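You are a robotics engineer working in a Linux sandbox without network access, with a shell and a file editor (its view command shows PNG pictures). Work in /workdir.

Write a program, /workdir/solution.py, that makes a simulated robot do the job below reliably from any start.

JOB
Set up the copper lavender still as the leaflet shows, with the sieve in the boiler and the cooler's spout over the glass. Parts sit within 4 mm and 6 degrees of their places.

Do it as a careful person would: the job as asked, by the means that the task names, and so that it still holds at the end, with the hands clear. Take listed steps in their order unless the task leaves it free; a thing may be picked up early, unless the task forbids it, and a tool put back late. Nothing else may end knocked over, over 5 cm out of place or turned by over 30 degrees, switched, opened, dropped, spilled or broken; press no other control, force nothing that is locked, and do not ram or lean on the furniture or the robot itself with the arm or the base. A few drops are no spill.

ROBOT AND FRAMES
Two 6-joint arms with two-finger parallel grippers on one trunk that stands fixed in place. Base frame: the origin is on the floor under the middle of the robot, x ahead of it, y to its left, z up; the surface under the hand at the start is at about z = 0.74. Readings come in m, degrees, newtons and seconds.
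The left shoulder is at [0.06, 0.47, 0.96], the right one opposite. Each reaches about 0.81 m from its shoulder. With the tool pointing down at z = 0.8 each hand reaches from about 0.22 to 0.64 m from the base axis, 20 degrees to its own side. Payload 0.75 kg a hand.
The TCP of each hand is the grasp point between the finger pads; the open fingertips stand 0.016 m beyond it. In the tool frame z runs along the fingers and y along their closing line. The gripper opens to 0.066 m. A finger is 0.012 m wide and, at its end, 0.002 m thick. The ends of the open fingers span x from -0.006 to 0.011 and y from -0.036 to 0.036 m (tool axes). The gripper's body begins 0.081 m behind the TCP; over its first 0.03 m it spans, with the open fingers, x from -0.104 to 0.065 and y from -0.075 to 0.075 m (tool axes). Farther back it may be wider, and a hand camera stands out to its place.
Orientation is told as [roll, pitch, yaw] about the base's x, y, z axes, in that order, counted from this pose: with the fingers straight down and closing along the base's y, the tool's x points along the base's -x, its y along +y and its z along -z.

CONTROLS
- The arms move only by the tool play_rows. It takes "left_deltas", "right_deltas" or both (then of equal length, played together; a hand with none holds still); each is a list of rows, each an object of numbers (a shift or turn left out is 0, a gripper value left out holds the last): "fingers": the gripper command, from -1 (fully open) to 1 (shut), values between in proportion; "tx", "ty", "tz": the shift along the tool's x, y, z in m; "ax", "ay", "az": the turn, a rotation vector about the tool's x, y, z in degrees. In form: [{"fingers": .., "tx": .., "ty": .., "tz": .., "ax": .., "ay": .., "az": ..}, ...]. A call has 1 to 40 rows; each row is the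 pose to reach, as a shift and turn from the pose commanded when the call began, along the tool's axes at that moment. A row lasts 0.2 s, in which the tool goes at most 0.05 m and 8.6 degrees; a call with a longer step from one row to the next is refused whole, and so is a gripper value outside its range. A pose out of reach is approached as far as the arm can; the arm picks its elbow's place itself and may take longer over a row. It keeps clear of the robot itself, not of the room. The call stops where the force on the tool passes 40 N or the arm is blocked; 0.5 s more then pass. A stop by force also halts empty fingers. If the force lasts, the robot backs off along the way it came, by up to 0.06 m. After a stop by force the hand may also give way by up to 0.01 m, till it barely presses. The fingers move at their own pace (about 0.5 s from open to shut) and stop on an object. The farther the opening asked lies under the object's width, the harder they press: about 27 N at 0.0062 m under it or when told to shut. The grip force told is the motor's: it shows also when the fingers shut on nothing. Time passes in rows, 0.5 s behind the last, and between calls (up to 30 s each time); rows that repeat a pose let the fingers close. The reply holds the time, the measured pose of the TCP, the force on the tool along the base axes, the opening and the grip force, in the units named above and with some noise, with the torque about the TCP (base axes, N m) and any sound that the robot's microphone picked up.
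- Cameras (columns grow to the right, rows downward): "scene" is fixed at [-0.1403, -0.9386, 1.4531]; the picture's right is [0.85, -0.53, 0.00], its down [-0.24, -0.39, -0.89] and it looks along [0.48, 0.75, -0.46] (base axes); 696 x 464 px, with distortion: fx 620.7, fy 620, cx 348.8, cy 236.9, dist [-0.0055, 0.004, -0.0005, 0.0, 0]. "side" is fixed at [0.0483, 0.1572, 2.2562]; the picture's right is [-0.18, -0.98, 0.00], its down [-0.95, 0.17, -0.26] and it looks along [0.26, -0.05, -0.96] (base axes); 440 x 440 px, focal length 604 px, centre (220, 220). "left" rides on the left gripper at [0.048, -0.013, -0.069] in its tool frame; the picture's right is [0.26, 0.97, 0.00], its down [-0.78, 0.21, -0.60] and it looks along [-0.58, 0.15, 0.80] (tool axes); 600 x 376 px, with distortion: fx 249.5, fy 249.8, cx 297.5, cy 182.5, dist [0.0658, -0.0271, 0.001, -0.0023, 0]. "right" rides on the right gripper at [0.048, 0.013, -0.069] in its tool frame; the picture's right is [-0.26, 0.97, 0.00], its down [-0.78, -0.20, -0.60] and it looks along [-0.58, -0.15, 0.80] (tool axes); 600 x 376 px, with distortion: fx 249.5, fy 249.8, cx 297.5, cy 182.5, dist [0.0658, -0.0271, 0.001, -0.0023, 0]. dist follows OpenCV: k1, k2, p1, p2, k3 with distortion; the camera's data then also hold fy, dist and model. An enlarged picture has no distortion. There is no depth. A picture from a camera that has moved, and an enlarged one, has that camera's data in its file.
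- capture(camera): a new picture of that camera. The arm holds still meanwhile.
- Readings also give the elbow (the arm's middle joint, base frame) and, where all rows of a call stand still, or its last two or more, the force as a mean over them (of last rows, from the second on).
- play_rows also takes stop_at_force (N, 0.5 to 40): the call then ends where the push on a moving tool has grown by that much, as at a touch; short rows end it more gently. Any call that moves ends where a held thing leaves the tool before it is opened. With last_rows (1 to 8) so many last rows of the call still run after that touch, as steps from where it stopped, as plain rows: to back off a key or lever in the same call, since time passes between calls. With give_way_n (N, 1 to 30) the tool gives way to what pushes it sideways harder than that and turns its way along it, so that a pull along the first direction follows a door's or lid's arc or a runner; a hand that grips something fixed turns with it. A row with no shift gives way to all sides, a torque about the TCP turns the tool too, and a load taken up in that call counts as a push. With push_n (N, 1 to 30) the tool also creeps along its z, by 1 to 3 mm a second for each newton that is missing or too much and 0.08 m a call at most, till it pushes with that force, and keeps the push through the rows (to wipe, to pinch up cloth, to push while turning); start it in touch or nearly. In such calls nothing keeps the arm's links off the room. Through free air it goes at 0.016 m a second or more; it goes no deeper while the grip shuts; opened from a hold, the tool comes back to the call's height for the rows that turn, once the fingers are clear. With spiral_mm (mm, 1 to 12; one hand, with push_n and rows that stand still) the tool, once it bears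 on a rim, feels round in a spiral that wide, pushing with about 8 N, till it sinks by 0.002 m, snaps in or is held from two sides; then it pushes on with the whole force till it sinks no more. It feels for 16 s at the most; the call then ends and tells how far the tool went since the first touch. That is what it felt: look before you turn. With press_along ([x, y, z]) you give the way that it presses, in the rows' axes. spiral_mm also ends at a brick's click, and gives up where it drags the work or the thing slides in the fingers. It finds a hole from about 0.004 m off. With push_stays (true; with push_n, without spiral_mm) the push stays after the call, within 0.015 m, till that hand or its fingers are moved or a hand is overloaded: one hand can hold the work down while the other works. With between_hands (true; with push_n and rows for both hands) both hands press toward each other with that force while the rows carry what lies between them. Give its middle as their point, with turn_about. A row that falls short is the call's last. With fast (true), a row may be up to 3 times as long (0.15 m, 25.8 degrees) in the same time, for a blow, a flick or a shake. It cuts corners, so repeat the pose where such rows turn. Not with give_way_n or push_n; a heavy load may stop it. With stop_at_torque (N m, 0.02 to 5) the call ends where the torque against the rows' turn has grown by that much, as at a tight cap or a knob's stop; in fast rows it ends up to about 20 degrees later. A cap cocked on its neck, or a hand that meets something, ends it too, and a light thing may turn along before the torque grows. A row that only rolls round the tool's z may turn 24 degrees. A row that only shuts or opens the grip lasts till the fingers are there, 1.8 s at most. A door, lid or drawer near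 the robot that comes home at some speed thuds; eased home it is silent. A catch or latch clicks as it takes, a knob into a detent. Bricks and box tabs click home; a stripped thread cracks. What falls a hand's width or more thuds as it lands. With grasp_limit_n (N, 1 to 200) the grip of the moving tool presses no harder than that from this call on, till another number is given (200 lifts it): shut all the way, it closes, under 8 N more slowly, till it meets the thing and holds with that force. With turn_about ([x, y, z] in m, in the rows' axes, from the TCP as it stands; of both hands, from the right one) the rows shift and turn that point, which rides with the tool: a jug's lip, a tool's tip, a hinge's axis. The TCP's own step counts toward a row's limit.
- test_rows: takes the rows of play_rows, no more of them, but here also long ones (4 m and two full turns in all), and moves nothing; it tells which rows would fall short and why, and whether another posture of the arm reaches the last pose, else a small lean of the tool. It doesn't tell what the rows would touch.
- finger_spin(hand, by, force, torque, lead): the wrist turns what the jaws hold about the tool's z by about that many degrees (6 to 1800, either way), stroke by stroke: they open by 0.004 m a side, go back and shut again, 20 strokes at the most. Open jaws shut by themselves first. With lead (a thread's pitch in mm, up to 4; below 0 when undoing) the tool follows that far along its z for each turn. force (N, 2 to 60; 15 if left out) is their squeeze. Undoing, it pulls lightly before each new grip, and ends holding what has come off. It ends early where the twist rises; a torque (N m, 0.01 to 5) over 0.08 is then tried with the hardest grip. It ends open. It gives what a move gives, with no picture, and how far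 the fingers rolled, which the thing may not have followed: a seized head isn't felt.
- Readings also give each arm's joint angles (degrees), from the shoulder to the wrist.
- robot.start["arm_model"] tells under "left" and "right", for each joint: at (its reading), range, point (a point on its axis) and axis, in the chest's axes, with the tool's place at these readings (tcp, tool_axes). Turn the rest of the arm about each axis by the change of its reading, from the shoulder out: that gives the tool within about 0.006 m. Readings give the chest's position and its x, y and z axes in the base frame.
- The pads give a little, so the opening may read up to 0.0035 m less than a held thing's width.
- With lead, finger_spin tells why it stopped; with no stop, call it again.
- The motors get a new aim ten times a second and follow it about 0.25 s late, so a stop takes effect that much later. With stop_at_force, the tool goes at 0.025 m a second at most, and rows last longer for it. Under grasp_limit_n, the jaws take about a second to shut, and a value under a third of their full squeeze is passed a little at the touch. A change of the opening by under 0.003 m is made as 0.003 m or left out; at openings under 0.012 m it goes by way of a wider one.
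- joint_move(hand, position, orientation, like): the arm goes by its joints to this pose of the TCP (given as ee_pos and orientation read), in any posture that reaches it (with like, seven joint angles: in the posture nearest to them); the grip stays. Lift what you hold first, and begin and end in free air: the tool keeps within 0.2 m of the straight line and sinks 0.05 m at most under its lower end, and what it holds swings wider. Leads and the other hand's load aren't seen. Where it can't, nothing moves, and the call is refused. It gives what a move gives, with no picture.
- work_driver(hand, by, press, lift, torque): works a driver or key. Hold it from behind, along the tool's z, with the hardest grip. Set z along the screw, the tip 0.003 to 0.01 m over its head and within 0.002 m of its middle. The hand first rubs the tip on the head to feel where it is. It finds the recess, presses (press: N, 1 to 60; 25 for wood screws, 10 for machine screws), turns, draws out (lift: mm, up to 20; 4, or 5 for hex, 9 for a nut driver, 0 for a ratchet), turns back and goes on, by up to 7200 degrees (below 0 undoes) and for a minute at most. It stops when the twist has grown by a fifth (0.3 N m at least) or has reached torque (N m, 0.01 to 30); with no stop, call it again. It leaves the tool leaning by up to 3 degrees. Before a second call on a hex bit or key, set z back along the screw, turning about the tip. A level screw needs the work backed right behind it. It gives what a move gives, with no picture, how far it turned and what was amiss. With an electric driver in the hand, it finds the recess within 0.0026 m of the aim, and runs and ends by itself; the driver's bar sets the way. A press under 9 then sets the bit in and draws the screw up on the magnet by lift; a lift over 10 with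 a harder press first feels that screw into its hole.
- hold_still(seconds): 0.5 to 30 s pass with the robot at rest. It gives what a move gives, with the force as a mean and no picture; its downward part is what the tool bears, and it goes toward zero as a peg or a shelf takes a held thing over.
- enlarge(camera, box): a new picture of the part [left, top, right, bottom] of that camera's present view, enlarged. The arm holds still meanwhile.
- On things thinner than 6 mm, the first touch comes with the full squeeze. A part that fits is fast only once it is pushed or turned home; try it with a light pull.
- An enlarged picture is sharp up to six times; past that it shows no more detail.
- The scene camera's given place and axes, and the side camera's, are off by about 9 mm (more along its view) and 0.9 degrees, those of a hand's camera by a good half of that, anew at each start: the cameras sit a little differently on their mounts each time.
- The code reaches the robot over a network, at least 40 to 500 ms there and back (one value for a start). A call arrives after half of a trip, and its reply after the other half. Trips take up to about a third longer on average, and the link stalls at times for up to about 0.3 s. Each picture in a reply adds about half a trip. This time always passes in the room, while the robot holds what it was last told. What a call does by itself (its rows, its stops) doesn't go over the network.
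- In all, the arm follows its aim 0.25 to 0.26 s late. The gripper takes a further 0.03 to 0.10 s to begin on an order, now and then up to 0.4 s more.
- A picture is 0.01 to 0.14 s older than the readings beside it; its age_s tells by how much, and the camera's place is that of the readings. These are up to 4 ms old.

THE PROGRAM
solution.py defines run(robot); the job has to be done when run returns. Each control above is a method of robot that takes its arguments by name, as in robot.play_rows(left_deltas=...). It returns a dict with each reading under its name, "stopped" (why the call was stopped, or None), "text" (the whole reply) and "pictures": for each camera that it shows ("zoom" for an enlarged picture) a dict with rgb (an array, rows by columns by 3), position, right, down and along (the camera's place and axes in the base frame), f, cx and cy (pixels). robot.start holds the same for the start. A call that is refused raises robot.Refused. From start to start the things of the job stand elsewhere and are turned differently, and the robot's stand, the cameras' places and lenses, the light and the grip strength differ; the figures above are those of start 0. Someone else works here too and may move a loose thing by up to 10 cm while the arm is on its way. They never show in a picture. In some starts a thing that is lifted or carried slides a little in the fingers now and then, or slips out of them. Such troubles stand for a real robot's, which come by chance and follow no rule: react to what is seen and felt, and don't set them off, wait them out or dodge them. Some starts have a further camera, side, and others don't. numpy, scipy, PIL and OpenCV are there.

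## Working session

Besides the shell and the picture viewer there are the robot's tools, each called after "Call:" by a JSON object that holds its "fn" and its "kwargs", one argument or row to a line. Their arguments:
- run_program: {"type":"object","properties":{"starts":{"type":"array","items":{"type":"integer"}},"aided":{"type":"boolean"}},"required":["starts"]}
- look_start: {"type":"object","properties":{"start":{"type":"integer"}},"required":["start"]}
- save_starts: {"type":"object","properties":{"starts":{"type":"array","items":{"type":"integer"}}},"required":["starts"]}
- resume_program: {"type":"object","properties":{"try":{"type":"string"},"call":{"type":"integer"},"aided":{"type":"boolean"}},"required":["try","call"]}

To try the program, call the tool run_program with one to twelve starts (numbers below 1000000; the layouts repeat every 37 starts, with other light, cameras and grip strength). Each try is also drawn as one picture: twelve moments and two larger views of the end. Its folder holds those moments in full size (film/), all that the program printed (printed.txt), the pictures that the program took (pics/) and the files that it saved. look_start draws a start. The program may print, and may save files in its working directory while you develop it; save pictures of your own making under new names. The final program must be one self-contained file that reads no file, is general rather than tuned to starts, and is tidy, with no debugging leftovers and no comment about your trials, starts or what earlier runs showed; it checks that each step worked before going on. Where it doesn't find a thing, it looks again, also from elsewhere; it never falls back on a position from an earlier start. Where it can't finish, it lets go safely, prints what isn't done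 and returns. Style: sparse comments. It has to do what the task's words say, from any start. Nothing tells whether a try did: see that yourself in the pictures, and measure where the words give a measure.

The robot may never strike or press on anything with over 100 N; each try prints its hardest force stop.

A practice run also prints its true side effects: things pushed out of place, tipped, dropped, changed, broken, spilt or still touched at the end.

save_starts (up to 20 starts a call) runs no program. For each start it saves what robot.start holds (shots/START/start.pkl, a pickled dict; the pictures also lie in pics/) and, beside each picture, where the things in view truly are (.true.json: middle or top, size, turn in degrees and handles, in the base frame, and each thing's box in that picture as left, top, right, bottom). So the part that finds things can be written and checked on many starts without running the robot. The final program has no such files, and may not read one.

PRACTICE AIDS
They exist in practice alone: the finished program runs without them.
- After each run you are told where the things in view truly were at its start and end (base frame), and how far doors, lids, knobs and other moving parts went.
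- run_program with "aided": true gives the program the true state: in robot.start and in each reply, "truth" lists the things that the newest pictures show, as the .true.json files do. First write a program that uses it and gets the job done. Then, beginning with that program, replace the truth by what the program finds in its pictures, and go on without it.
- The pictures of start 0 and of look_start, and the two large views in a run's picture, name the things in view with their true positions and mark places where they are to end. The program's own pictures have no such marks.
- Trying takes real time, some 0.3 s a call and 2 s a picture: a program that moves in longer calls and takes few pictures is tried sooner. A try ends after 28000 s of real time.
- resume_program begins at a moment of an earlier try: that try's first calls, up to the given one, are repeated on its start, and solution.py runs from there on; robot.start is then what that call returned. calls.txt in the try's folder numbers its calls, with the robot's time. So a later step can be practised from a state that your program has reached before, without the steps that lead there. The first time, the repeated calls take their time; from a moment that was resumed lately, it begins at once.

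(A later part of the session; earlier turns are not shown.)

View /workdir/runs/018_start73/film.png

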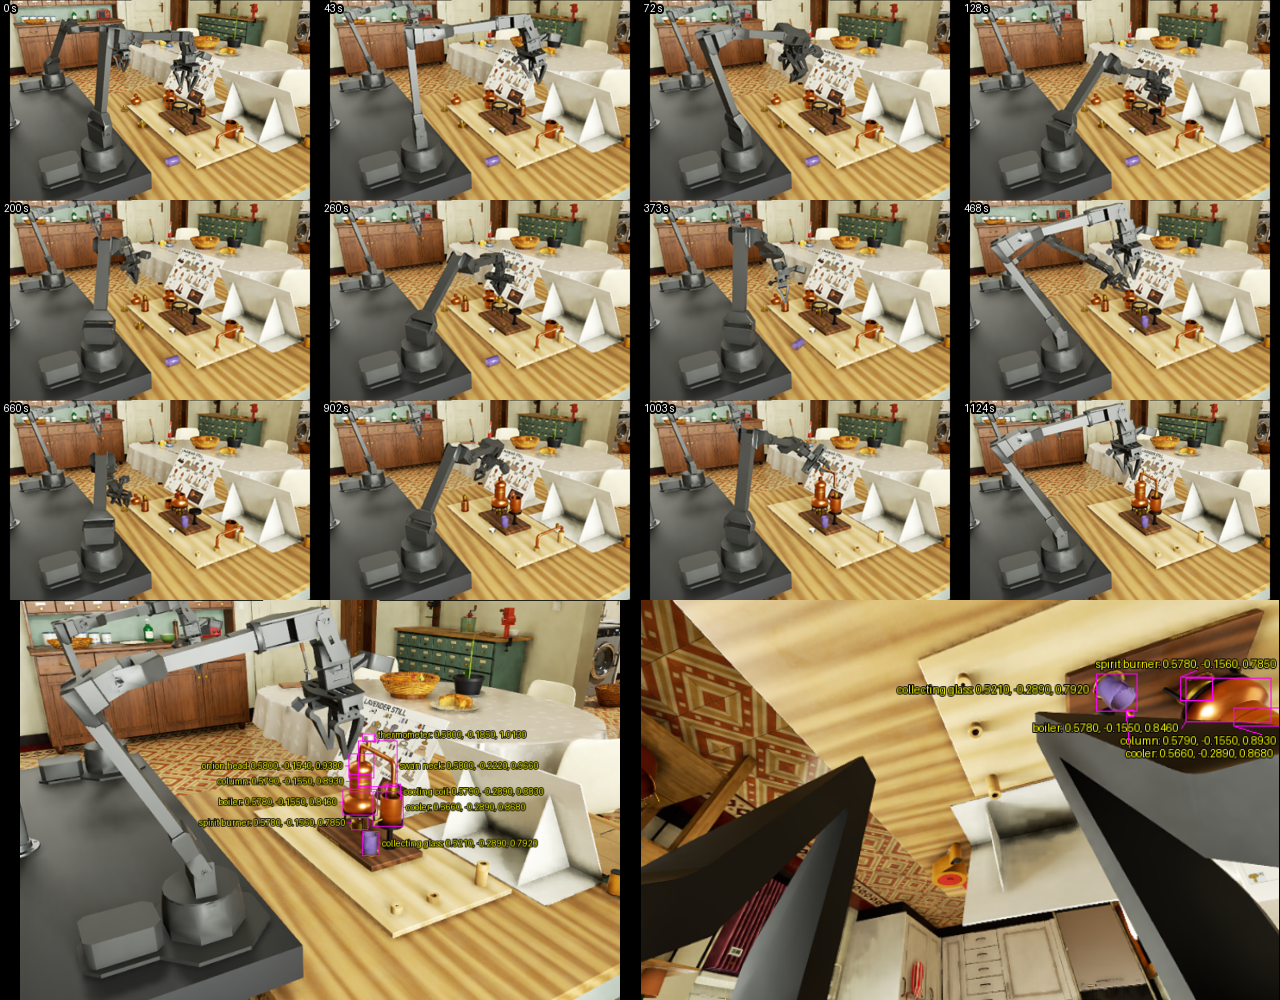

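```bash
cd /workdir; cat src/a_geom.py src/b_shapes.py
```

```text
import collections
import contextlib
import functools
import math

import cv2
import numpy as np
from scipy.spatial import ConvexHull, cKDTree
from scipy.spatial.transform import Rotation

MM = 1e-3
DEG = math.pi / 180
EX, EY, EZ = np.eye(3)


# ---------------------------------------------------------------- poses

def unit(v):
    v = np.asarray(v, float)
    return v / np.maximum(np.linalg.norm(v, axis=-1, keepdims=True), 1e-12)


def norm(v):
    return np.linalg.norm(v, axis=-1)


def turn(v):
    return Rotation.from_rotvec(v).as_matrix()


def turn_of(R):
    return Rotation.from_matrix(R[..., :3, :3]).as_rotvec()


def pose(p=(0, 0, 0), R=np.eye(3)):
    p, R = np.asarray(p, float), np.asarray(R, float)
    T = np.zeros(np.broadcast_shapes(p.shape[:-1], R.shape[:-2]) + (4, 4))
    T[..., :3, :3], T[..., :3, 3], T[..., 3, 3] = R, p, 1
    return T


def inverse(T):
    Rt = np.swapaxes(T[..., :3, :3], -1, -2)
    return pose(-(Rt @ T[..., :3, 3:])[..., 0], Rt)


def carry(T, P):
    """Points P moved by the pose (or each of the poses) T."""
    P = np.asarray(P, float)
    if P.ndim == 1:
        return T[..., :3, :3] @ P + T[..., :3, 3]
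    return P @ np.swapaxes(T[..., :3, :3], -1, -2) + T[..., None, :3, 3]


def shifted(T, v):
    return pose(v) @ T


def nudged(T, d, pivot=np.zeros(3)):
    """T shifted by d[:3] and turned by d[3:] about its own point `pivot`."""
    R = turn(d[3:]) @ T[:3, :3]
    return pose(carry(T, pivot) + d[:3] - R @ pivot, R)


def difference(A, B, pivot=np.zeros(3)):
    """The nudge that takes B to A."""
    return np.r_[carry(A, pivot) - carry(B, pivot), turn_of(A[:3, :3] @ B[:3, :3].T)]


def swing(a, b):
    """The smallest rotation that takes direction a to direction b."""
    c = np.cross(a, b)
    if norm(c) < 1e-9 and a @ b < 0:
        return turn(math.pi * unit(np.cross(a, EX if abs(a[0]) < 0.9 else EY)))
    return turn(unit(c) * math.atan2(norm(c), a @ b))


def angle(a, b):
    return np.arctan2(norm(np.cross(a, b)), (a * b).sum(-1))


def about(axis, a):
    a = np.asarray(a, float)
    i, j = (axis + 1) % 3, (axis + 2) % 3
    R = np.zeros(a.shape + (3, 3))
    R[..., axis, axis] = 1
    R[..., i, i] = R[..., j, j] = np.cos(a)
    R[..., j, i], R[..., i, j] = np.sin(a), -np.sin(a)
    return R


def grid(*axes):
    """Every combination of the values, as one flat array for each axis."""
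    return [g.ravel() for g in np.meshgrid(*axes, indexing="ij")]


# ---------------------------------------------------------------- solids
# outline() gives edge points, their tangents and outward normals, and which of them
# are outer contours; blocks() tells which sight lines are cut; pieces() gives convex
# clouds of points that together cover the solid.

class Turned:
    """A solid of revolution. Profile in mm, anticlockwise; a third entry 0 marks a blended corner."""

    def __init__(self, profile, at=(0, 0, 0), step=1.5):
        self.at, self.drawn = np.array(at) * MM, True
        self.a = a = np.array([p[:2] for p in profile], float) * MM
        self.e = e = np.roll(a, -1, 0) - a
        self.n = n = unit(np.c_[e[:, 1], -e[:, 0]])
        self.centre = self.at + EZ * (a[:, 1].max() + a[:, 1].min()) / 2
        self.radius = norm(a - [0, self.centre[2] - self.at[2]]).max()
        rings, walls = [], []
        for i, p in enumerate(profile):
            if p[0] > 0:
                k = max(10, int(2 * math.pi * round(p[0]) / step / 1.5))
                sharp = p[2] if len(p) > 2 else 1
                rings += [(i, 2 * math.pi * (j + 0.37 * i) / k, sharp) for j in range(k)]
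            if abs(n[i, 0]) > 0.1 and a[i, 0] + e[i, 0] / 2 > 1e-6:
                k = int(norm(e[i]) / MM / step + 0.3)
                walls += [(i, (j + 0.5) / k, side) for j in range(k) for side in (-1, 1)]
        self.rings, self.walls = np.array(rings), np.array(walls).reshape(-1, 3)
        self.table = None

    def lift(self, rz, phi):
        return np.c_[rz[:, 0] * np.cos(phi), rz[:, 0] * np.sin(phi), rz[:, 1]]

    def outline(self, eye):
        eye = eye - self.at
        i, phi, sharp = self.rings[:, 0].astype(int), self.rings[:, 1], self.rings[:, 2] > 0
        P = self.lift(self.a[i], phi)
        n1, n2 = self.lift(self.n[i - 1], phi), self.lift(self.n[i], phi)
        f1, f2 = ((eye - P) * n1).sum(1) > 0, ((eye - P) * n2).sum(1) > 0
        convex = (self.n[i - 1] * self.e[i]).sum(1) < 0
        rim = (f1 != f2) & convex
        ok = rim | (f1 & f2 & sharp)
        D = np.c_[-np.sin(phi), np.cos(phi), 0 * phi]
        j = self.walls[:, 0].astype(int)
        rz, n = self.a[j] + self.walls[:, 1:2] * self.e[j], self.n[j]
        c = (n[:, 0] * rz[:, 0] - n[:, 1] * (eye[2] - rz[:, 1])) / (n[:, 0] * math.hypot(*eye[:2]) + 1e-12)
        psi = math.atan2(eye[1], eye[0]) + self.walls[:, 2] * np.arccos(np.clip(c, -1, 1))
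        seen = (np.abs(c) < 0.97) & (n[:, 0] > 0)
        return (np.r_[P, self.lift(rz, psi)] + self.at, np.r_[D, unit(self.lift(self.e[j], psi))],
                np.r_[unit(n1 + n2), self.lift(n, psi)], np.r_[rim, seen], np.r_[ok, seen])

    def blocks(self, P, eye):
        o, d = P - self.at, eye - P
        nr, nz = self.n[:, 0] + 1e-4 * (self.n[:, 0] == 0), self.n[:, 1]
        g = (nr * self.a[:, 0] + nz * self.a[:, 1]) - np.outer(o[:, 2], nz)
        h = np.outer(d[:, 2], nz)
        A = np.outer((d[:, :2] ** 2).sum(1), nr ** 2) - h * h
        B = np.outer((o[:, :2] * d[:, :2]).sum(1), nr ** 2) + g * h
        C = np.outer((o[:, :2] ** 2).sum(1), nr ** 2) - g * g
        disc = B * B - A * C
        root, hit = np.sqrt(np.maximum(disc, 0)), False
        for sign in (-1, 1):
            t = (-B + sign * root) / (A + 1e-30)
            r, z = (g - h * t) / nr, o[:, 2:] + d[:, 2:] * t
            s = ((r - self.a[:, 0]) * self.e[:, 0] + (z - self.a[:, 1]) * self.e[:, 1]) / (self.e ** 2).sum(1)
            hit = hit | ((disc > 0) & (t > 0) & (t < 1) & (s >= 0) & (s <= 1) & (r > 1e-6))
        return hit.any(1)

    def distance(self, P):
        cell, pad = 0.4 * MM, 80 * MM
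        low = self.a[:, 1].min() - pad
        if self.table is None:
            r, z = np.meshgrid(np.arange(0, self.a[:, 0].max() + pad, cell),
                               np.arange(low, self.a[:, 1].max() + pad, cell), indexing="ij")
            gap, inside = np.full(r.shape, 1.0), np.zeros(r.shape, bool)
            for (r0, z0), (er, ez) in zip(self.a, self.e):
                if r0 + er / 2 > 1e-6:
                    s = np.clip(((r - r0) * er + (z - z0) * ez) / (er * er + ez * ez), 0, 1)
                    gap = np.minimum(gap, np.hypot(r - r0 - s * er, z - z0 - s * ez))
                    inside ^= ((z0 > z) != (z0 + ez > z)) & (r < r0 + er * (z - z0) / (ez or 1))
            self.table = np.where(inside, -gap, gap).astype(np.float32)
        Q = P - self.at
        i = np.minimum(np.hypot(Q[:, 0], Q[:, 1]) / cell + 0.5, self.table.shape[0] - 1)
        j = np.clip((Q[:, 2] - low) / cell + 0.5, 0, self.table.shape[1] - 1)
        return self.table[i.astype(int), j.astype(int)]

    def skin(self, step):
        rz = np.concatenate([a + np.outer(np.arange(k) / k, e) for a, e in zip(self.a, self.e)
                             for k in [int(norm(e) / step) + 1] if a[0] + e[0] / 2 > 1e-6])
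        counts = (2 * math.pi * rz[:, 0] / step).astype(int) + 1
        phi = np.concatenate([2 * math.pi * np.arange(k) / k for k in counts])
        return self.lift(np.repeat(rz, counts, 0), phi) + self.at

    def pieces(self):
        phi = np.tile(np.arange(0, 360, 15) * DEG, 2)
        return [self.lift(np.repeat([a, a + e], 24, 0), phi) + self.at for a, e in zip(self.a, self.e)]


class Pipe:
    """A round tube along a line of points (mm)."""

    def __init__(self, points, r, step=1.5):
        points = np.array(points, float)
        s = np.r_[0, np.cumsum(norm(np.diff(points, axis=0)))]
        at = np.linspace(0, s[-1], int(round(s[-1] / step / 2)) * 2 + 1)
        self.line = np.stack([np.interp(at, s, c) for c in points.T], 1) * MM
        self.along = unit(np.gradient(self.line, axis=0))
        self.r, self.drawn = r * MM, True
        self.beads = self.line[::max(1, int(0.7 * r / step))]
        self.centre = (self.line.max(0) + self.line.min(0)) / 2
        self.radius = norm(self.line - self.centre).max() + self.r

    def outline(self, eye):
        v = eye - self.line
        across = v - self.along * (v * self.along).sum(1, keepdims=True)
        c = np.minimum(self.r / norm(across), 1)[:, None]
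        side = unit(np.cross(self.along, across)) * np.sqrt(1 - c * c)
        N = np.r_[unit(across) * c + side, unit(across) * c - side]
        ok = np.tile(norm(across) > 0.4 * norm(v), 2)
        return np.tile(self.line, (2, 1)) + self.r * N, np.tile(self.along, (2, 1)), N, ok, ok

    def blocks(self, P, eye):
        d, b = unit(P - eye), self.beads - eye
        t = d @ b.T
        return (((b * b).sum(1) - t * t < self.r ** 2) & (t > 0) & (t < norm(P - eye)[:, None])).any(1)

    def distance(self, P):
        d2 = [((self.beads ** 2).sum(1) - 2 * Q @ self.beads.T).min(1) for Q in np.array_split(P, len(P) // 4000 + 1)]
        return np.sqrt(np.maximum(np.concatenate(d2) + (P * P).sum(1), 0)) - self.r

    def skin(self, step):
        k = max(1, int(step / norm(self.line[1] - self.line[0])))
        line, along = self.line[::k], self.along[::k]
        u = unit(np.cross(along, unit([0.31, 0.83, 0.46])))
        v = np.cross(along, u)
        return np.concatenate([line + self.r * (u * math.cos(a) + v * math.sin(a))
                               for a in np.arange(0, 360, 60) * DEG])

    def pieces(self):
        rings = np.swapaxes(self.skin(0.006).reshape(6, -1, 3), 0, 1)
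        return [np.r_[a, b] for a, b in zip(rings, rings[1:])]


class Hull:
    """The convex hull of some corners (mm)."""

    def __init__(self, corners, drawn=True, step=3.0):
        self.corners = V = np.array(corners, float) * MM
        self.drawn = drawn
        hull = ConvexHull(V)
        self.faces = hull.simplices
        self.planes = np.unique(hull.equations.round(7), axis=0)
        self.centre = (V.max(0) + V.min(0)) / 2
        self.radius = norm(V - self.centre).max()
        rows = []
        for f, others in enumerate(hull.neighbors if drawn else []):
            for k, g in enumerate(others):
                n1, n2 = hull.equations[f, :3], hull.equations[g, :3]
                if f < g and n1 @ n2 < 0.999:
                    a, b = V[np.delete(hull.simplices[f], k)]
                    m = int(norm(b - a) / MM / step) + 1
                    rows += [np.r_[a + (b - a) * (j + 0.5) / m, unit(b - a), n1, n2] for j in range(m)]
        self.edges = np.array(rows).reshape(-1, 4, 3).transpose(1, 0, 2)

    def outline(self, eye):
        P, D, n1, n2 = self.edges
        f1, f2 = ((eye - P) * n1).sum(1) > 0, ((eye - P) * n2).sum(1) > 0
        return P, D, unit(n1 + n2), f1 != f2, (f1 != f2) | (f1 & f2 & ((n1 * n2).sum(1) < 0.8))

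    def blocks(self, P, eye):
        g = P @ self.planes[:, :3].T + self.planes[:, 3]
        h = (eye - P) @ self.planes[:, :3].T + 1e-15
        t = -g / h
        enter, leave = np.where(h < 0, t, 0).max(1), np.where(h > 0, t, 1).min(1)
        return np.maximum(enter, 0) < np.minimum(leave, 1)

    def distance(self, P):
        return (P @ self.planes[:, :3].T + self.planes[:, 3]).max(1)

    def skin(self, step):
        out = []
        for a, b, c in self.corners[self.faces]:
            k = int(max(norm(b - a), norm(c - a), norm(c - b)) / step * 2) + 1
            i, j = np.nonzero(np.add.outer(np.arange(k + 1), np.arange(k + 1)) <= k)
            out.append(a + np.outer(i / k, b - a) + np.outer(j / k, c - a))
        return np.r_[self.corners, thinned(np.concatenate(out), step)]

    def pieces(self):
        return [self.skin(self.radius / 2)]


def box(xs, ys, zs, **kw):
    return Hull([(x, y, z) for x in xs for y in ys for z in zs], **kw)


def thinned(P, step):
    return P[np.unique(np.round(P / step).astype(int), axis=0, return_index=True)[1]]


class Shape:
    def __init__(self, *solids):
        self.solids = solids
        self.skins, self.sketches = {}, {}
        P = self.skin(max(0.005, max(s.radius for s in solids) / 8))
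        self.low, self.high = P.min(0), P.max(0)
        self.centre = (self.low + self.high) / 2
        self.radius = norm(P - self.centre).max() + MM
        self.corners = thinned(P[ConvexHull(P).vertices], 0.005)

    def blocks(self, P, eye):
        out = np.zeros(len(P), bool)
        d = P - eye
        length = norm(d)
        for s in self.solids:
            c = s.centre - eye
            t = np.clip(d @ c / length ** 2, 0, 1)
            near = (norm(d * t[:, None] - c) < s.radius) & ~out
            if near.any():
                out[near] = s.blocks(P[near], eye)
        return out

    def distance(self, P, far=0.05):
        out = np.full(len(P), far)
        for s in self.solids:
            near = ((P - s.centre) ** 2).sum(1) < (s.radius + far) ** 2
            if near.any():
                out[near] = np.minimum(out[near], s.distance(P[near]))
        return out

    def skin(self, step):
        if step not in self.skins:
            self.skins[step] = np.concatenate([s.skin(step) for s in self.solids])
        return self.skins[step]
# ---------------------------------------------------------------- the kit (mm)

TABLE_Z = 0.74
TRIPOD, PEDESTAL, GLASS_RING = (18, 65), (18, -70), (-40, -70)


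def placed(x, y, z, yaw=0):
    return pose(np.array([x, y, z]) * MM, turn(EZ * yaw * DEG))


def arc(x, z, r, start, end):
    return [(x + r * math.cos(a), 0, z + r * math.sin(a)) for a in np.linspace(start, end, 7) * DEG]


def post(r, top, at):
    return Turned([(0, 12), (r, 12), (r, top), (0, top)], (*at, 0))


def leg(a):
    x, y = math.cos(a * DEG), math.sin(a * DEG)
    return Pipe([(TRIPOD[0] + r * x, TRIPOD[1] + r * y, z) for r, z in ((42.2, 62), (49.7, 17))], 2.75)


def plug(x, z):
    return Turned([(0, 0), (4.5, 0), (6, 1.5), (6, 12), (9, 12), (9, 16), (0, 16)], (x, 0, z))


def hoop(r, z):
    a = np.linspace(0, 2 * math.pi, 60)
    return Pipe(np.c_[r * np.cos(a), r * np.sin(a), 0 * a + z], 0.01)


def helix():
    t = np.linspace(0, 5.9, 150)
    return Pipe(np.c_[19 * np.cos(2 * math.pi * t), 19 * np.sin(2 * math.pi * t), 7.4 + 8.7 * t], 2.35, step=2)


BOARD = Shape(box((-159.8, 159.8), (-339.8, 339.8), (0.2, 11.8), step=5),
              post(12.8, 26, (-20, -290)), post(12.8, 64, (115, -290)), post(11.8, 28, (-110, -285)))
STAND = Shape(
    box((-74.6, 74.6), (-129.6, 129.6), (0.4, 15.6)), leg(0), leg(110), leg(-110),
    Turned([(21.8, 16), (25.8, 16, 0), (25.8, 20), (23.2, 20), (21.8, 18.5, 0)], (*TRIPOD, 0)),
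    Turned([(18.8, 16), (22.8, 16, 0), (22.8, 20), (20.3, 20), (18.8, 18.5, 0)], (*GLASS_RING, 0)),
    Turned([(33.7, 62.3), (43.8, 62.3), (43.8, 68.1), (35.7, 68.1), (33.7, 66.1)], (*TRIPOD, 0)),
    Turned([(0, 16), (15.9, 16), (6.8, 24), (6.8, 76), (30.8, 76), (30.8, 87.2), (28.7, 87.2), (26.7, 85.2),
            (26.7, 80), (0, 80)], (*PEDESTAL, 0)))
STAND_ON_BOARD = placed(10, 0, 12)
NECK_ON_POSTS = placed(-20, -290, 14)
EASELS = Shape(Hull([(x, y, z) for x, z in ((176, 0), (215, 285), (450, 285), (450, 0)) for y in (-520, 620)],
                    drawn=False))


class Kind:
    """A part: it sits at `seat` on the thing named `on`, `depth` deep, is clear of all when raised by `clear`,
    and balances about `balance`. Each grip is (radius, middle, axis, how far along the fingers it lies, cost)."""

    def __init__(self, solids, on, seat, depth, balance, grips, round=True, clear=0):
        self.shape, self.on, self.seat = Shape(*solids), on, seat
        self.depth, self.clear = depth * MM, max(depth, clear) * MM
        self.balance, self.grips, self.round = np.array(balance) * MM, grips, round


def girth(r, z, reach=9, cost=0.0):
    return r, (0, 0, z), EZ, reach, cost


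KIT = {
    "spirit burner": Kind(
        [Turned([(0, 0), (20, 0), (21, 1), (21, 18), (16, 23), (6, 23), (5, 28), (2.8, 28), (2.2, 34), (0, 34)])],
        "stand", placed(*TRIPOD, 16), 4, (0, 0, 11),
        [girth(21, 11), girth(5.5, 26.5, 14, 0.5), girth(2.6, 32, 13.5, 1.5), girth(2.6, 33.5, 12.5, 1.8),
         girth(2.6, 35, 11.5, 2.1)], clear=52),
    "collecting glass": Kind(
        [Turned([(0, 0), (17, 0), (18, 1), (18, 47.1), (16.5, 48.2), (15, 47.1), (15, 3.6), (0, 3.6)])],
        "stand", placed(*GLASS_RING, 16), 4, (0, 0, 21), [girth(18, 36), girth(18, 24, cost=0.3)]),
    "boiler": Kind(
        [Turned([(0, 0), (31, 0), (33, 2), (33, 4), (40.2, 6.9, 0), (43.6, 13, 0), (43.6, 27, 0), (40.1, 38.2, 0),
                 (28, 46.2), (28, 64.2), (25.5, 64.2), (24.1, 62.5), (24.1, 50.2), (18, 50.2), (18, 47, 0),
                 (30, 30, 0), (30, 5, 0), (0, 5)])],
        "stand", placed(*TRIPOD, 62), 6, (0, 0, 27), [girth(28, 56, 11)]),
    "sieve": Kind(
        [Turned([(0, 0), (21.6, 0), (22.9, 1.5), (22.9, 2.8), (2.9, 2.8), (2.9, 19), (5, 19), (6.5, 20.6),
                 (6.5, 32, 0), (5, 33.8), (0, 33.8)])],
        "boiler", placed(0, 0, 50), 14, (0, 0, 9), [girth(6.5, 26.5, 10)]),
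    "column": Kind(
        [Turned([(21.4, 0), (22, 0), (23.4, 1.6), (23.4, 8), (28, 8), (28, 24), (28.4, 27, 0), (28, 30),
                 (28, 46.1), (25.5, 46.1), (24.1, 44.4), (24.1, 8.2), (21.4, 8.2)])],
        "boiler", placed(0, 0, 56), 8, (0, 0, 23), [girth(28, 34), girth(28, 23, cost=0.3)], clear=28),
    "onion head": Kind(
        [Turned([(0, 8), (21.4, 8), (21.4, 0), (22, 0), (23.4, 1.4), (23.4, 8), (28, 8), (28, 11.2, 0),
                 (31.1, 18.3, 0), (31.1, 26, 0), (25.2, 35.8, 0), (14.7, 42, 0), (11, 44.3), (11, 60.2),
                 (8.6, 60.2), (6.6, 58.2), (6.6, 44.3), (0, 44.3)])],
        "column", placed(0, 0, 38), 8, (0, 0, 24), [girth(11, 52.5, 10), girth(31, 22, 11, 2.5)]),
    "cooler": Kind(
        [Turned([(0, 0), (24.5, 0), (25.9, 1.4), (25.9, 69.8), (27, 71), (26.1, 72.2), (23.8, 72.2),
                 (22.6, 70.4), (22.6, 55, 0), (0, 55)]),
         Pipe([(24, 0, 15.7), (43.5, 0, 14.1), (48, 0, 9.4), (49.7, 0, 1.9)], 2.4)],
        "stand", placed(*PEDESTAL, 80, 180), 7, (1, 0, 32), [girth(26, 58), girth(26, 40, cost=0.4)], round=False),
    "cooling coil": Kind(
        [Turned([(0, 0), (20.1, 0), (21.3, 1.8), (21.3, 4), (3.1, 4), (3.1, 65.5), (8.7, 65.5, 0), (10.85, 68.4, 0),
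                 (10.85, 78.6), (10.85, 94.3), (8.5, 94.3), (6.6, 92.2), (6.6, 78.2), (0, 78.2)]), helix()],
        "cooler", placed(0, 0, 4), 68, (0, 0, 42),
        [girth(11, 84), girth(11, 89, 12, 2), girth(21.3, 42, cost=0.8)]),
    "swan neck": Kind(
        [Pipe([(0, 0, 15)] + arc(16, 53.5, 16, 180, 93) + arc(124.7, 65.2, 10.3, 93, 0) + [(135, 0, 53)], 5.8),
         plug(0, 0), plug(135, 38),
         Turned([(0, 79), (6.7, 79, 0), (6.7, 96), (4.6, 96), (3.2, 94.2), (3.2, 80), (0, 80)], (105, 0, 0))],
        "cooling coil", None, 12, (62, 0, 60),
        [(5.8, (x, 0, 68.7 + 0.055 * x), unit([1, 0, 0.055]), reach, cost)
         for x, reach, cost in ((62, 8, 0), (44, 8, 1), (80, 8, 1), (62, 12.5, 2))]
        + [(6.7, (105, 0, 89), EZ, 12, 2), (5.8, (0, 0, 36), EZ, 12, 3)],
        round=False),
    "thermometer": Kind(
        [Turned([(0, 0), (0.8, 0), (2.3, 3, 0), (2.3, 14), (14, 14), (15, 15), (15, 25, 0), (14, 26.1), (0, 26.1)])],
        "swan neck", placed(105, 0, 82), 14, (0, 0, 19), [girth(15, 20, 11), girth(15, 17, 12, 0.7)]),
}
BURNER, GLASS, COOLER, NECK = (KIT[n] for n in ("spirit burner", "collecting glass", "cooler", "swan neck"))
NECK_MARKS = np.array([(0, 0, -10), (0, 0, 10), (0, 0, 40), (135, 0, 28), (135, 0, 48), (105, 0, 90)]) * MM
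GLASS_INSIDE = Shape(hoop(15, 3.6), hoop(15, 47.1))

# What has to come off before a part can be lifted from its seat.
ABOVE = {"spirit burner": "boiler", "collecting glass": "cooler", "boiler": "sieve", "sieve": "column",
         "column": "onion head", "onion head": "swan neck", "cooler": "cooling coil", "cooling coil": "swan neck",
         "swan neck": "thermometer"}


# ---------------------------------------------------------------- the hand (mm, tool axes)

FULL_OPENING = 0.066
PAD_X = 4.0
GRIP_POINT = np.array([PAD_X, 0, 9]) * MM
FINGER_SECTIONS = [(16, (-0.7, 9.2), (0.05, 1.8)), (-40, (-20.8, 20.5), (5.6, 26.4))]


def finger(side):
    blade = [(x, side * y, z) for z, xs, ys in FINGER_SECTIONS for x in xs for y in ys]
    root = [(x, side * y, z) for x, z in ((-22, -39), (21.5, -39), (29, -49), (29, -57), (22, -72), (-30, -72))
            for y in (4, 32)]
    return Shape(Hull(blade, step=1.0), Hull(root, drawn=False))


def finger_points(side):
    out = []
    for back in (0, 3, 6, 10, 14, 19, 24, 30, 36, 43, 50, 58, 67, 77):
        x0, x1 = -0.7 - 0.36 * back, 9.2 + 0.29 * back
        y0, y1 = 0.1 * back, min(1.8 + 0.44 * back, 30)
        out += [(x0 + a * (x1 - x0), side * (y0 + b * (y1 - y0)), 16 - back, 0)
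                for a in (0, 0.5, 1) for b in (0, 0.5, 1) if (a, b) != (0.5, 0.5)]
    return np.array(out) * MM


FINGERS = {side: finger(side) for side in (-1, 1)}
FINGER_BALLS = {side: finger_points(side) for side in (-1, 1)}
PALM_BALLS = np.array(
    [(x, y, -90, 17) for x in (-12, 14) for y in range(-66, 67, 22)]
    + [(x, y, z, 15) for x in (38, 57) for y in (-15, 15) for z in (-77, -95)]
    + [(x, y, z, 17) for x in (-42, -70, -97) for y in (-14, 14) for z in (-102, -126)]
    + [(0, 0, z, 44) for z in (-125, -150, -175, -200)]) * MM
PALM = Shape(box((-32, 34), (-86, 86), (-110, -70)), box((20, 76), (-34, 34), (-114, -58)),
             box((-118, -25), (-35, 35), (-147, -82)), box((-46, 46), (-46, 46), (-245, -100)))


def hand_balls(opening):
    """Balls (x, y, z, radius) that fill the hand."""
    return np.concatenate([PALM_BALLS] + [b + [0, side * opening / 2, 0, 0] for side, b in FINGER_BALLS.items()])
```

```bash
cd /workdir; cat src/c_vision.py src/c_wfind.py
```

```text
# ---------------------------------------------------------------- fitting shapes to pictures

def spread(shift, tilt, spin=None, height=None):
    """A covariance for a nudge, from deviations in mm and degrees."""
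    height = shift if height is None else height
    spin = tilt if spin is None else spin
    return np.diag(np.r_[np.array([shift, shift, height]) * MM, np.array([tilt, tilt, spin]) * DEG] ** 2)


class Frame:
    """A pose within a parent frame, with how well it is known."""

    def __init__(self, T, parent=None, cov=None, pivot=np.zeros(3)):
        self.T, self.parent, self.cov, self.pivot = T, parent, cov, pivot

    def world(self):
        return self.T if self.parent is None else self.parent.world() @ self.T

    def chain(self):
        return [self] + (self.parent.chain() if self.parent else [])

    def slopes(self, P, G):
        """How G . P changes as this frame is nudged, for world points P that ride with it."""
        R = self.parent.world()[:3, :3] if self.parent else np.eye(3)
        return np.c_[G @ R, np.cross(P - carry(self.world(), self.pivot), G) @ R]


class Body(Frame):
    def __init__(self, name, shape, T, parent=None, cov=None):
        super().__init__(T, parent, cov, shape.centre)
        self.name, self.shape = name, shape

    def centre(self):
        return carry(self.world(), self.shape.centre)


class Part(Body):
    """A part of the kit. `play` is added to its spread after each look; `misses` counts the looks in a row
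    that should have shown it and did not; `plain` tells whether the pictures left no doubt how it is turned."""

    def __init__(self, name, T):
        super().__init__(name, KIT[name].shape, T)
        self.kind, self.seated, self.misses, self.plain = KIT[name], False, 0, True
        self.doubt(3, 7)

    def doubt(self, shift, tilt, height=None):
        """Sets how far the part may be off, in mm and degrees; a height goes along its axis."""
        axes = np.kron(np.eye(2), self.T[:3, :3])
        spin = 0.3 if self.kind.round and len(self.shape.solids) == 1 else max(tilt, 3)
        self.cov = axes @ spread(shift, tilt, spin, height) @ axes.T
        self.play = self.cov / 16


def camera_pose(pic):
    R = np.stack([pic["right"], pic["down"], pic["along"]], 1)
    return pose(pic["position"], Rotation.from_matrix(R).as_matrix())


class View:
    """One picture, taken by the camera at `frame`."""

    def __init__(self, pic, frame):
        self.frame, self.rgb = frame, np.asarray(pic["rgb"])
        self.f = np.array([pic["f"], pic.get("fy", pic["f"])])
        self.c = np.array([pic["cx"], pic["cy"]]) - PIXEL_ORIGIN
        self.dist = np.array(pic.get("dist", np.zeros(5)), float)
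        self.size = np.array(self.rgb.shape[1::-1])
        smooth = cv2.GaussianBlur(self.rgb.astype(np.float32), (0, 0), 0.7)
        gx = cv2.Scharr(smooth, -1, 1, 0, scale=1 / 32)
        gy = cv2.Scharr(smooth, -1, 0, 1, scale=1 / 32)
        self.tensor = np.dstack([(gx * gx).sum(2), (gx * gy).sum(2), (gy * gy).sum(2)])
        self.screens, self.wide = [], True

    def eye(self):
        return self.frame.world()[:3, 3]

    def project(self, P):
        Q = carry(inverse(self.frame.world()), P)
        return np.where(Q[..., 2:] > 0.01, self.on_picture(Q[..., :2] / np.maximum(Q[..., 2:], 1e-3)), -1e4)

    def on_picture(self, xy):
        if self.dist.any():
            x, y = np.moveaxis(xy / np.maximum(norm(xy)[..., None] / 4, 1), -1, 0)
            k1, k2, p1, p2, k3 = self.dist.tolist()
            r2 = np.minimum(x * x + y * y, 2.6)
            s = 1 + r2 * (k1 + r2 * (k2 + r2 * k3))
            xy = np.stack([x * s + 2 * p1 * x * y + p2 * (r2 + 2 * x * x),
                           y * s + 2 * p2 * x * y + p1 * (r2 + 2 * y * y)], -1)
        return np.clip(xy * self.f + self.c, -8e3, 8e3)

    def inside(self, uv, margin=3):
        return ((uv > margin) & (uv < self.size - 1 - margin)).all(-1)

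    def faces(self, body):
        """Whether some of the body may lie in the picture."""
        c = carry(inverse(self.frame.world()), body.centre())
        low, high = -self.c / self.f, (self.size - self.c) / self.f
        sides = unit([(1, 0, -low[0]), (0, 1, -low[1]), (-1, 0, high[0]), (0, -1, high[1])])
        return (sides @ c > -body.shape.radius).all()

    def sample(self, image, uv):
        uv = uv.astype(np.float32).reshape(len(uv), -1, 2)
        return cv2.remap(image, uv, None, cv2.INTER_LINEAR, borderMode=cv2.BORDER_REPLICATE)

    def hidden(self, P, bodies):
        out, eye = np.zeros(len(P), bool), self.eye()
        for b in list(bodies) + self.screens:
            live = ~out
            if live.any() and self.faces(b):
                Ti = inverse(b.world())
                out[live] = b.shape.blocks(carry(Ti, P[live]), carry(Ti, eye))
        return out


PIXEL_ORIGIN = 0.5


class Edges:
    """The edge points that a body should show in a view, and the picture's edges near each."""

    def __init__(self, view, body, others, reach, spacing=3.0):
        self.view, self.body = view, body
        W, eye = body.world(), view.eye()
        rows, first = [], 0
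        for k, s in enumerate(body.shape.solids):
            if s.drawn:
                P, D, N, rim, ok = s.outline(carry(inverse(W), eye))
                rows.append(np.c_[P, D, N, rim, first + np.arange(len(P)), np.full(len(P), k)][ok])
                first += len(P)
        rows = np.concatenate(rows)
        P, D, N = carry(W, rows[:, :3]), rows[:, 3:6] @ W[:3, :3].T, rows[:, 6:9] @ W[:3, :3].T
        uv = view.project(P)
        t = view.project(P + 1e-4 * D) - uv
        keep = np.nonzero(view.inside(uv) & (norm(np.cross(D, unit(P - eye))) > 0.15))[0]
        self.expected = len(keep)
        if len(keep):
            lifted = P[keep] + 0.3 * MM * N[keep] + 1.2 * MM * unit(eye - P[keep])
            keep = keep[~view.hidden(lifted, [body] + [b for b in others if b is not body])]
        if len(keep):
            keep = keep[np.argsort(-rows[keep, 9], kind="stable")]
            cells = np.floor(uv[keep] / spacing).astype(int) @ [1, 4096]
            keep = keep[np.unique(cells, return_index=True)[1]]
        self.P, self.uv, self.rim = P[keep], uv[keep], rows[keep, 9] > 0
        self.index, self.solid = rows[keep, 10].astype(int), rows[keep, 11].astype(int)
        self.count = len(keep)
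        if not self.count:
            return
        n = unit(t[keep])[:, ::-1] * [1, -1]
        G = np.stack([((view.project(self.P + 1e-5 * e) - self.uv) * n).sum(1) / 1e-5 for e in np.eye(3)], 1)
        sign = np.where((G * N[keep]).sum(1) < 0, -1.0, 1.0)[:, None]
        self.n, self.G = n * sign, G * sign
        self.blur = np.hypot(1, 0.2 * MM * norm(G))[:, None]
        self.read(reach)

    def read(self, reach):
        self.reach = reach = int(reach)
        steps = np.arange(-reach - 1, reach + 2)
        at = self.uv[:, None] + steps[:, None] * self.n[:, None]
        J = self.view.sample(self.view.tensor, at)
        nx, ny = self.n[:, :1], self.n[:, 1:]
        across = np.maximum(J[..., 0] * nx * nx + 2 * J[..., 1] * nx * ny + J[..., 2] * ny * ny, 0)
        g = np.sqrt(across)
        a, b, c = g[:, :-2], g[:, 1:-1], g[:, 2:]
        aligned = (across / (J[..., 0] + J[..., 2] + 1.0))[:, 1:-1] ** 6
        peak = (b > a) & (b >= c) & self.view.inside(at[:, 1:-1], 1)
        bend = np.maximum(2 * b - a - c, 1e-6)
        self.strength = np.where(peak, aligned * b * b / (b * b + 50) * bend / (bend + 0.6), 0)
        self.offset = steps[1:-1] + np.where(peak, 0.5 * (c - a) / bend, 0)

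    def slopes(self, free):
        mine, cameras = self.body.chain(), self.view.frame.chain()
        return np.concatenate([((f in mine) - (f in cameras)) * f.slopes(self.P, self.G) for f in free], 1)

    def support(self, width=0.9):
        """For each point, how clear an edge lies on it (0 to 1)."""
        if not self.count:
            return np.zeros(0)
        return (self.strength * np.exp(-0.5 * (self.offset / self.blur / width) ** 2)).max(1)


def stacked_cov(free):
    C = np.zeros((6 * len(free), 6 * len(free)))
    for k, f in enumerate(free):
        C[6 * k:6 * k + 6, 6 * k:6 * k + 6] = (f.cov + f.cov.T) / 2 + 1e-11 * np.eye(6)
    return C


def search(J, strength, weight, L, start, rng):
    """The likeliest nudge within the prior (L L') by repeated sampling; J gives pixels per nudge."""
    reach = strength.shape[1] // 2
    A = J @ L
    scale = np.linalg.svd(A, compute_uv=False)[0] / math.sqrt(len(A))
    rows = np.arange(len(A)) * strength.shape[1]
    H = A.T @ A / len(A)
    z = np.r_[np.zeros((1, len(L))), rng.standard_normal((2500, len(L)))]
    shift = J @ start
    width = float(np.clip(scale / 3, 1.0, 5.0))
    while True:
        k = np.arange(-int(2.5 * width), int(2.5 * width) + 1)
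        table = np.zeros_like(strength)
        padded = np.pad(strength, ((0, 0), (k[-1], k[-1])))
        for j in k:
            np.maximum(table, padded[:, k[-1] + j:][:, :table.shape[1]] * math.exp(-0.5 * (j / width) ** 2), out=table)
        table[:, [0, -1]] = 0
        table = (table * weight[:, None]).astype(np.float32).ravel()
        step = np.linalg.cholesky(np.linalg.inv(np.eye(len(L)) * 2 + H * (3 / width ** 2)))
        for _ in range(3):
            at = np.clip(z @ A.T + shift + reach + 0.5, 0, 2 * reach).astype(np.int32) + rows
            score = table[at].sum(1) * 0.35 - 0.5 * (z * z).sum(1)
            best = z[np.argsort(-score)[:40]]
            z = np.r_[best, np.repeat(best, 20, 0) + rng.standard_normal((800, len(L))) @ step.T]
        if width <= 1.0:
            return start + L @ best[0]
        width = max(1.0, width / 1.8)


def fit(views, bodies, free, others=(), wide=True, rounds=3, keep=True, guess=()):
    """Moves the frames in `free` till the bodies' edges lie on the pictures'. Returns the edges."""
    rng = np.random.default_rng(0)
    prior, C = [f.T.copy() for f in free], stacked_cov(free)
    info, L = np.linalg.inv(C), np.linalg.cholesky(C)
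    for f, T in zip(free, guess):
        f.T = T
    scene = list(bodies) + [b for b in others if b not in bodies]
    H = info
    for k in range(rounds + 1):
        edges = [e for v in views for b in bodies if v.faces(b) for e in [Edges(v, b, scene, 4)] if e.count]
        if not edges or k == rounds:
            break
        J = np.concatenate([e.slopes(free) for e in edges])
        back = np.concatenate([difference(T, f.T, f.pivot) for T, f in zip(prior, free)])
        d = np.zeros(len(C))
        weight = np.concatenate([np.where(e.rim, 1.0, 0.7) for e in edges])
        blur = np.concatenate([e.blur for e in edges])
        if wide and k == 0:
            reach = np.clip(3 * np.percentile(norm(J @ L), 90) + 3, 5, 90)
            for e in edges:
                e.read(reach)
        strength = np.concatenate([e.strength for e in edges])
        offset = np.concatenate([e.offset for e in edges])
        if wide and k == 0:
            pick = rng.permutation(len(J))[:500]
            d = search(J[pick], strength[pick], weight[pick] * len(J) / len(pick), L, back, rng)
        top = np.argsort(-strength * np.exp(-0.5 * ((offset - (J @ d)[:, None]) / 3) ** 2), 1)[:, :3]
        strength, offset = np.take_along_axis(strength, top, 1), np.take_along_axis(offset, top, 1)
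        for width in (1.6, 1.3, 1.0, 1.0, 0.8, 0.8) if k < rounds - 1 else (1.0, 0.8, 0.7, 0.7, 0.7):
            p = strength * np.exp(-0.5 * ((offset - (J @ d)[:, None]) / blur / width) ** 2)
            p *= (weight / (p.sum(1) + 0.15))[:, None] / (EDGE_NOISE * blur) ** 2
            H = info + J.T @ (J * p.sum(1)[:, None])
            d = np.linalg.solve(H, info @ back + J.T @ (p * offset).sum(1))
        for i, f in enumerate(free):
            f.T = nudged(f.T, d[6 * i:6 * i + 6], f.pivot)
    if keep:
        C = np.linalg.inv(H)
        for i, f in enumerate(free):
            f.cov = C[6 * i:6 * i + 6, 6 * i:6 * i + 6]
    return edges


EDGE_NOISE = 1.5


def agreement(edges, body=None):
    """The mean edge support of a body's points, and their number."""
    s = [e.support() for e in edges if body is None or e.body is body]
    s = np.concatenate(s) if s else np.zeros(0)
    return (float(s.mean()) if len(s) else 0.0), len(s)
# ---------------------------------------------------------------- finding shapes anywhere in pictures

def sphere(n):
    z = 1 - (2 * np.arange(n) + 1) / n
    a = np.arange(n) * math.pi * (3 - math.sqrt(5))
    return np.c_[np.sqrt(1 - z * z) * np.cos(a), np.sqrt(1 - z * z) * np.sin(a), z]


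SIGHTS = sphere(260)
SLANTS = 8


def sketch(shape, k):
    """Some edge points and their tangents, as seen from the direction SIGHTS[k]."""
    if k not in shape.sketches:
        eye = shape.centre + SIGHTS[k] * 0.4
        P, D, N, rim, ok = (np.concatenate(x) for x in zip(*[s.outline(eye) for s in shape.solids if s.drawn]))
        ok = np.nonzero(ok & (norm(np.cross(D, SIGHTS[k])) > 0.2))[0]
        ok = ok[~shape.blocks(P[ok] + 0.3 * MM * N[ok] + 1.2 * MM * SIGHTS[k], eye)]
        ok = ok[np.argsort(~rim[ok], kind="stable")]
        cells = np.round(P[ok] @ swing(EZ, SIGHTS[k])[:, :2] / (2.5 * MM)).astype(int) @ [1, 4096]
        ok = np.sort(ok[np.unique(cells, return_index=True)[1]])
        ok = np.repeat(ok, 1 + rim[ok])
        ok = ok[np.linspace(0, len(ok) - 1, 48).astype(int)]
        shape.sketches[k] = np.r_[P[ok], D[ok]].astype(np.float32)
    return shape.sketches[k]


def silhouette(view, body, image, value, grow):
    W = body.world()
    for solid in body.shape.solids:
        pieces = solid.pieces() if view.faces(body) else []
        for P in pieces:
            uv = view.project(carry(W, P))
            uv = uv[uv[:, 0] > -9e3]
            if len(uv) > 2:
                hull = cv2.convexHull(np.round(uv).astype(np.int32))
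                cv2.fillConvexPoly(image, hull, value)
                cv2.polylines(image, [hull], True, value, grow)


class EdgeMap:
    """A view's edges by slant, without those that known things account for."""

    def __init__(self, view, distance, backdrop=(), covers=()):
        self.view, self.scale = view, view.f[0] / distance
        xx, xy, yy = np.moveaxis(view.tensor, 2, 0)
        slant = 0.5 * np.arctan2(2 * xy, xx - yy)
        b = np.sqrt((xx + yy) / 2 + np.hypot((xx - yy) / 2, xy))
        at = np.dstack(np.meshgrid(*map(np.arange, view.size)))
        step = np.dstack([np.cos(slant), np.sin(slant)])
        a, c = view.sample(b, at - step), view.sample(b, at + step)
        bend = np.maximum(2 * b - a - c, 0)
        strength = ((b >= a) & (b >= c)) * b * b / (b * b + 50) * bend / (bend + 0.6)
        for body in backdrop:
            for uv in np.round(Edges(view, body, backdrop, 1, 1.5).uv).astype(int).tolist():
                cv2.circle(strength, uv, 2, 0, -1)
        self.open = np.ones(b.shape, np.uint8)
        for body in list(covers) + view.screens:
            silhouette(view, body, self.open, 0, 4)
        self.open[[0, -1]] = self.open[:, [0, -1]] = 0
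        self.on = strength * self.open > 0.03
        self.strength, self.slant = strength[self.on], slant[self.on]
        self.bold = self.strength * b[self.on] ** 2 / (b[self.on] ** 2 + 200)
        self.fields = {}

    def image(self, values):
        out = np.zeros(self.on.shape, np.float32)
        out[self.on] = values
        return out

    def field(self, slack):
        """Per slant, how much better than chance (in hundredths) an edge within `slack` of each pixel is."""
        if slack not in self.fields:
            r = max(slack * self.scale, 1.0)
            disc = cv2.getStructuringElement(cv2.MORPH_ELLIPSE, (2 * int(r * 0.8 + 0.5) + 1,) * 2)
            fits = np.cos(self.slant - math.pi * (np.arange(SLANTS)[:, None] / SLANTS + 0.5)) ** 2
            near = [cv2.GaussianBlur(cv2.dilate(self.image(layer), disc), (0, 0), r / 2)
                    for layer in 100 * self.strength * (fits * fits * fits) ** 2]
            chance = cv2.blur(sum(near) / SLANTS, (int(2 * r + 0.012 * self.scale),) * 2)
            self.fields[slack] = np.rint((np.array(near) - 0.7 * chance) * self.open).astype(np.int8)
        return self.fields[slack]

    def pixels(self, uv):
        x, y = np.moveaxis(np.clip(uv + 0.5, 0, self.view.size - 1).astype(np.int32), -1, 0)
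        return y, x

    def match(self, shape, T, slack):
        """For each pose: the summed response of the shape's sketch, and how much of it is in sight."""
        view, out = self.view, np.zeros((2, len(T)))
        live = np.nonzero(view.inside(view.project(carry(T, shape.centre)), -0.5 * shape.radius * self.scale))[0]
        for rows in np.array_split(live, len(live) // 1500 + 1) if len(live) else []:
            M = (inverse(view.frame.world()) @ T[rows]).astype(np.float32)
            sights, which = np.unique(((inverse(M)[:, :3, 3] - shape.centre) @ SIGHTS.T).argmax(1), return_inverse=True)
            Q = np.array([sketch(shape, k) for k in sights])[which] @ np.swapaxes(M[:, :3, :3], 1, 2)
            P, D = Q[:, :48] + M[:, None, :3, 3], Q[:, 48:]
            xy = P[..., :2] / np.maximum(P[..., 2:], 1e-3)
            t = D[..., :2] - xy * D[..., 2:]
            k = np.rint(np.arctan2(t[..., 1], t[..., 0]) * (SLANTS / math.pi)).astype(np.int32) % SLANTS
            y, x = self.pixels(view.on_picture(xy))
            out[:, rows] = self.field(slack)[k, y, x].mean(1) / 100, self.open[y, x].mean(1)
        return out


def likeness(maps, shape, T, slack):
    response, seen = sum(m.match(shape, T, slack) for m in maps)
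    return response / (seen + 0.25 + 0.05 * len(maps))


def jittered(T, copies, deviation, pivot, rng):
    T = np.repeat(T, copies, 0)
    d = rng.standard_normal((len(T), 6)) * deviation
    d[::copies] = 0
    R = turn(d[:, 3:]) @ T[:, :3, :3]
    return pose(carry(T, pivot) + d[:, :3] - R @ pivot, R)


def distinct(T, score, shape, cell, most, round=False):
    """The best poses, at most one from each cell of places and turns."""
    order = np.argsort(-score)[:60 * most]
    axes = T[order, :3, 2] if round else np.c_[T[order, :3, 2], T[order, :3, 0]]
    key = np.c_[carry(T[order], shape.centre) / cell, axes * 1.5]
    return order[np.sort(np.unique(np.round(key), axis=0, return_index=True)[1])[:most]]


def hunt(maps, shape, T, slacks, rng, round=False, weights=np.ones(6), most=80):
    """Narrows many guessed poses down to the likeliest few."""
    for slack, finer in zip(slacks, slacks[1:] + slacks[-1:]):
        T = T[distinct(T, likeness(maps, shape, T, slack), shape, 0.015, most, round)]
        for size in (0.7, 0.4):
            T = jittered(T, 24, np.r_[[slack] * 3, [slack / shape.radius] * 3] * size * weights, shape.centre, rng)
            score = likeness(maps, shape, T, finer).reshape(-1, 24)
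            T = T[score.argmax(1) + 24 * np.arange(len(score))]
        most //= 2
    score = score.max(1)
    best = distinct(T, score, shape, 0.02, most, round)
    return T[best], score[best]
```

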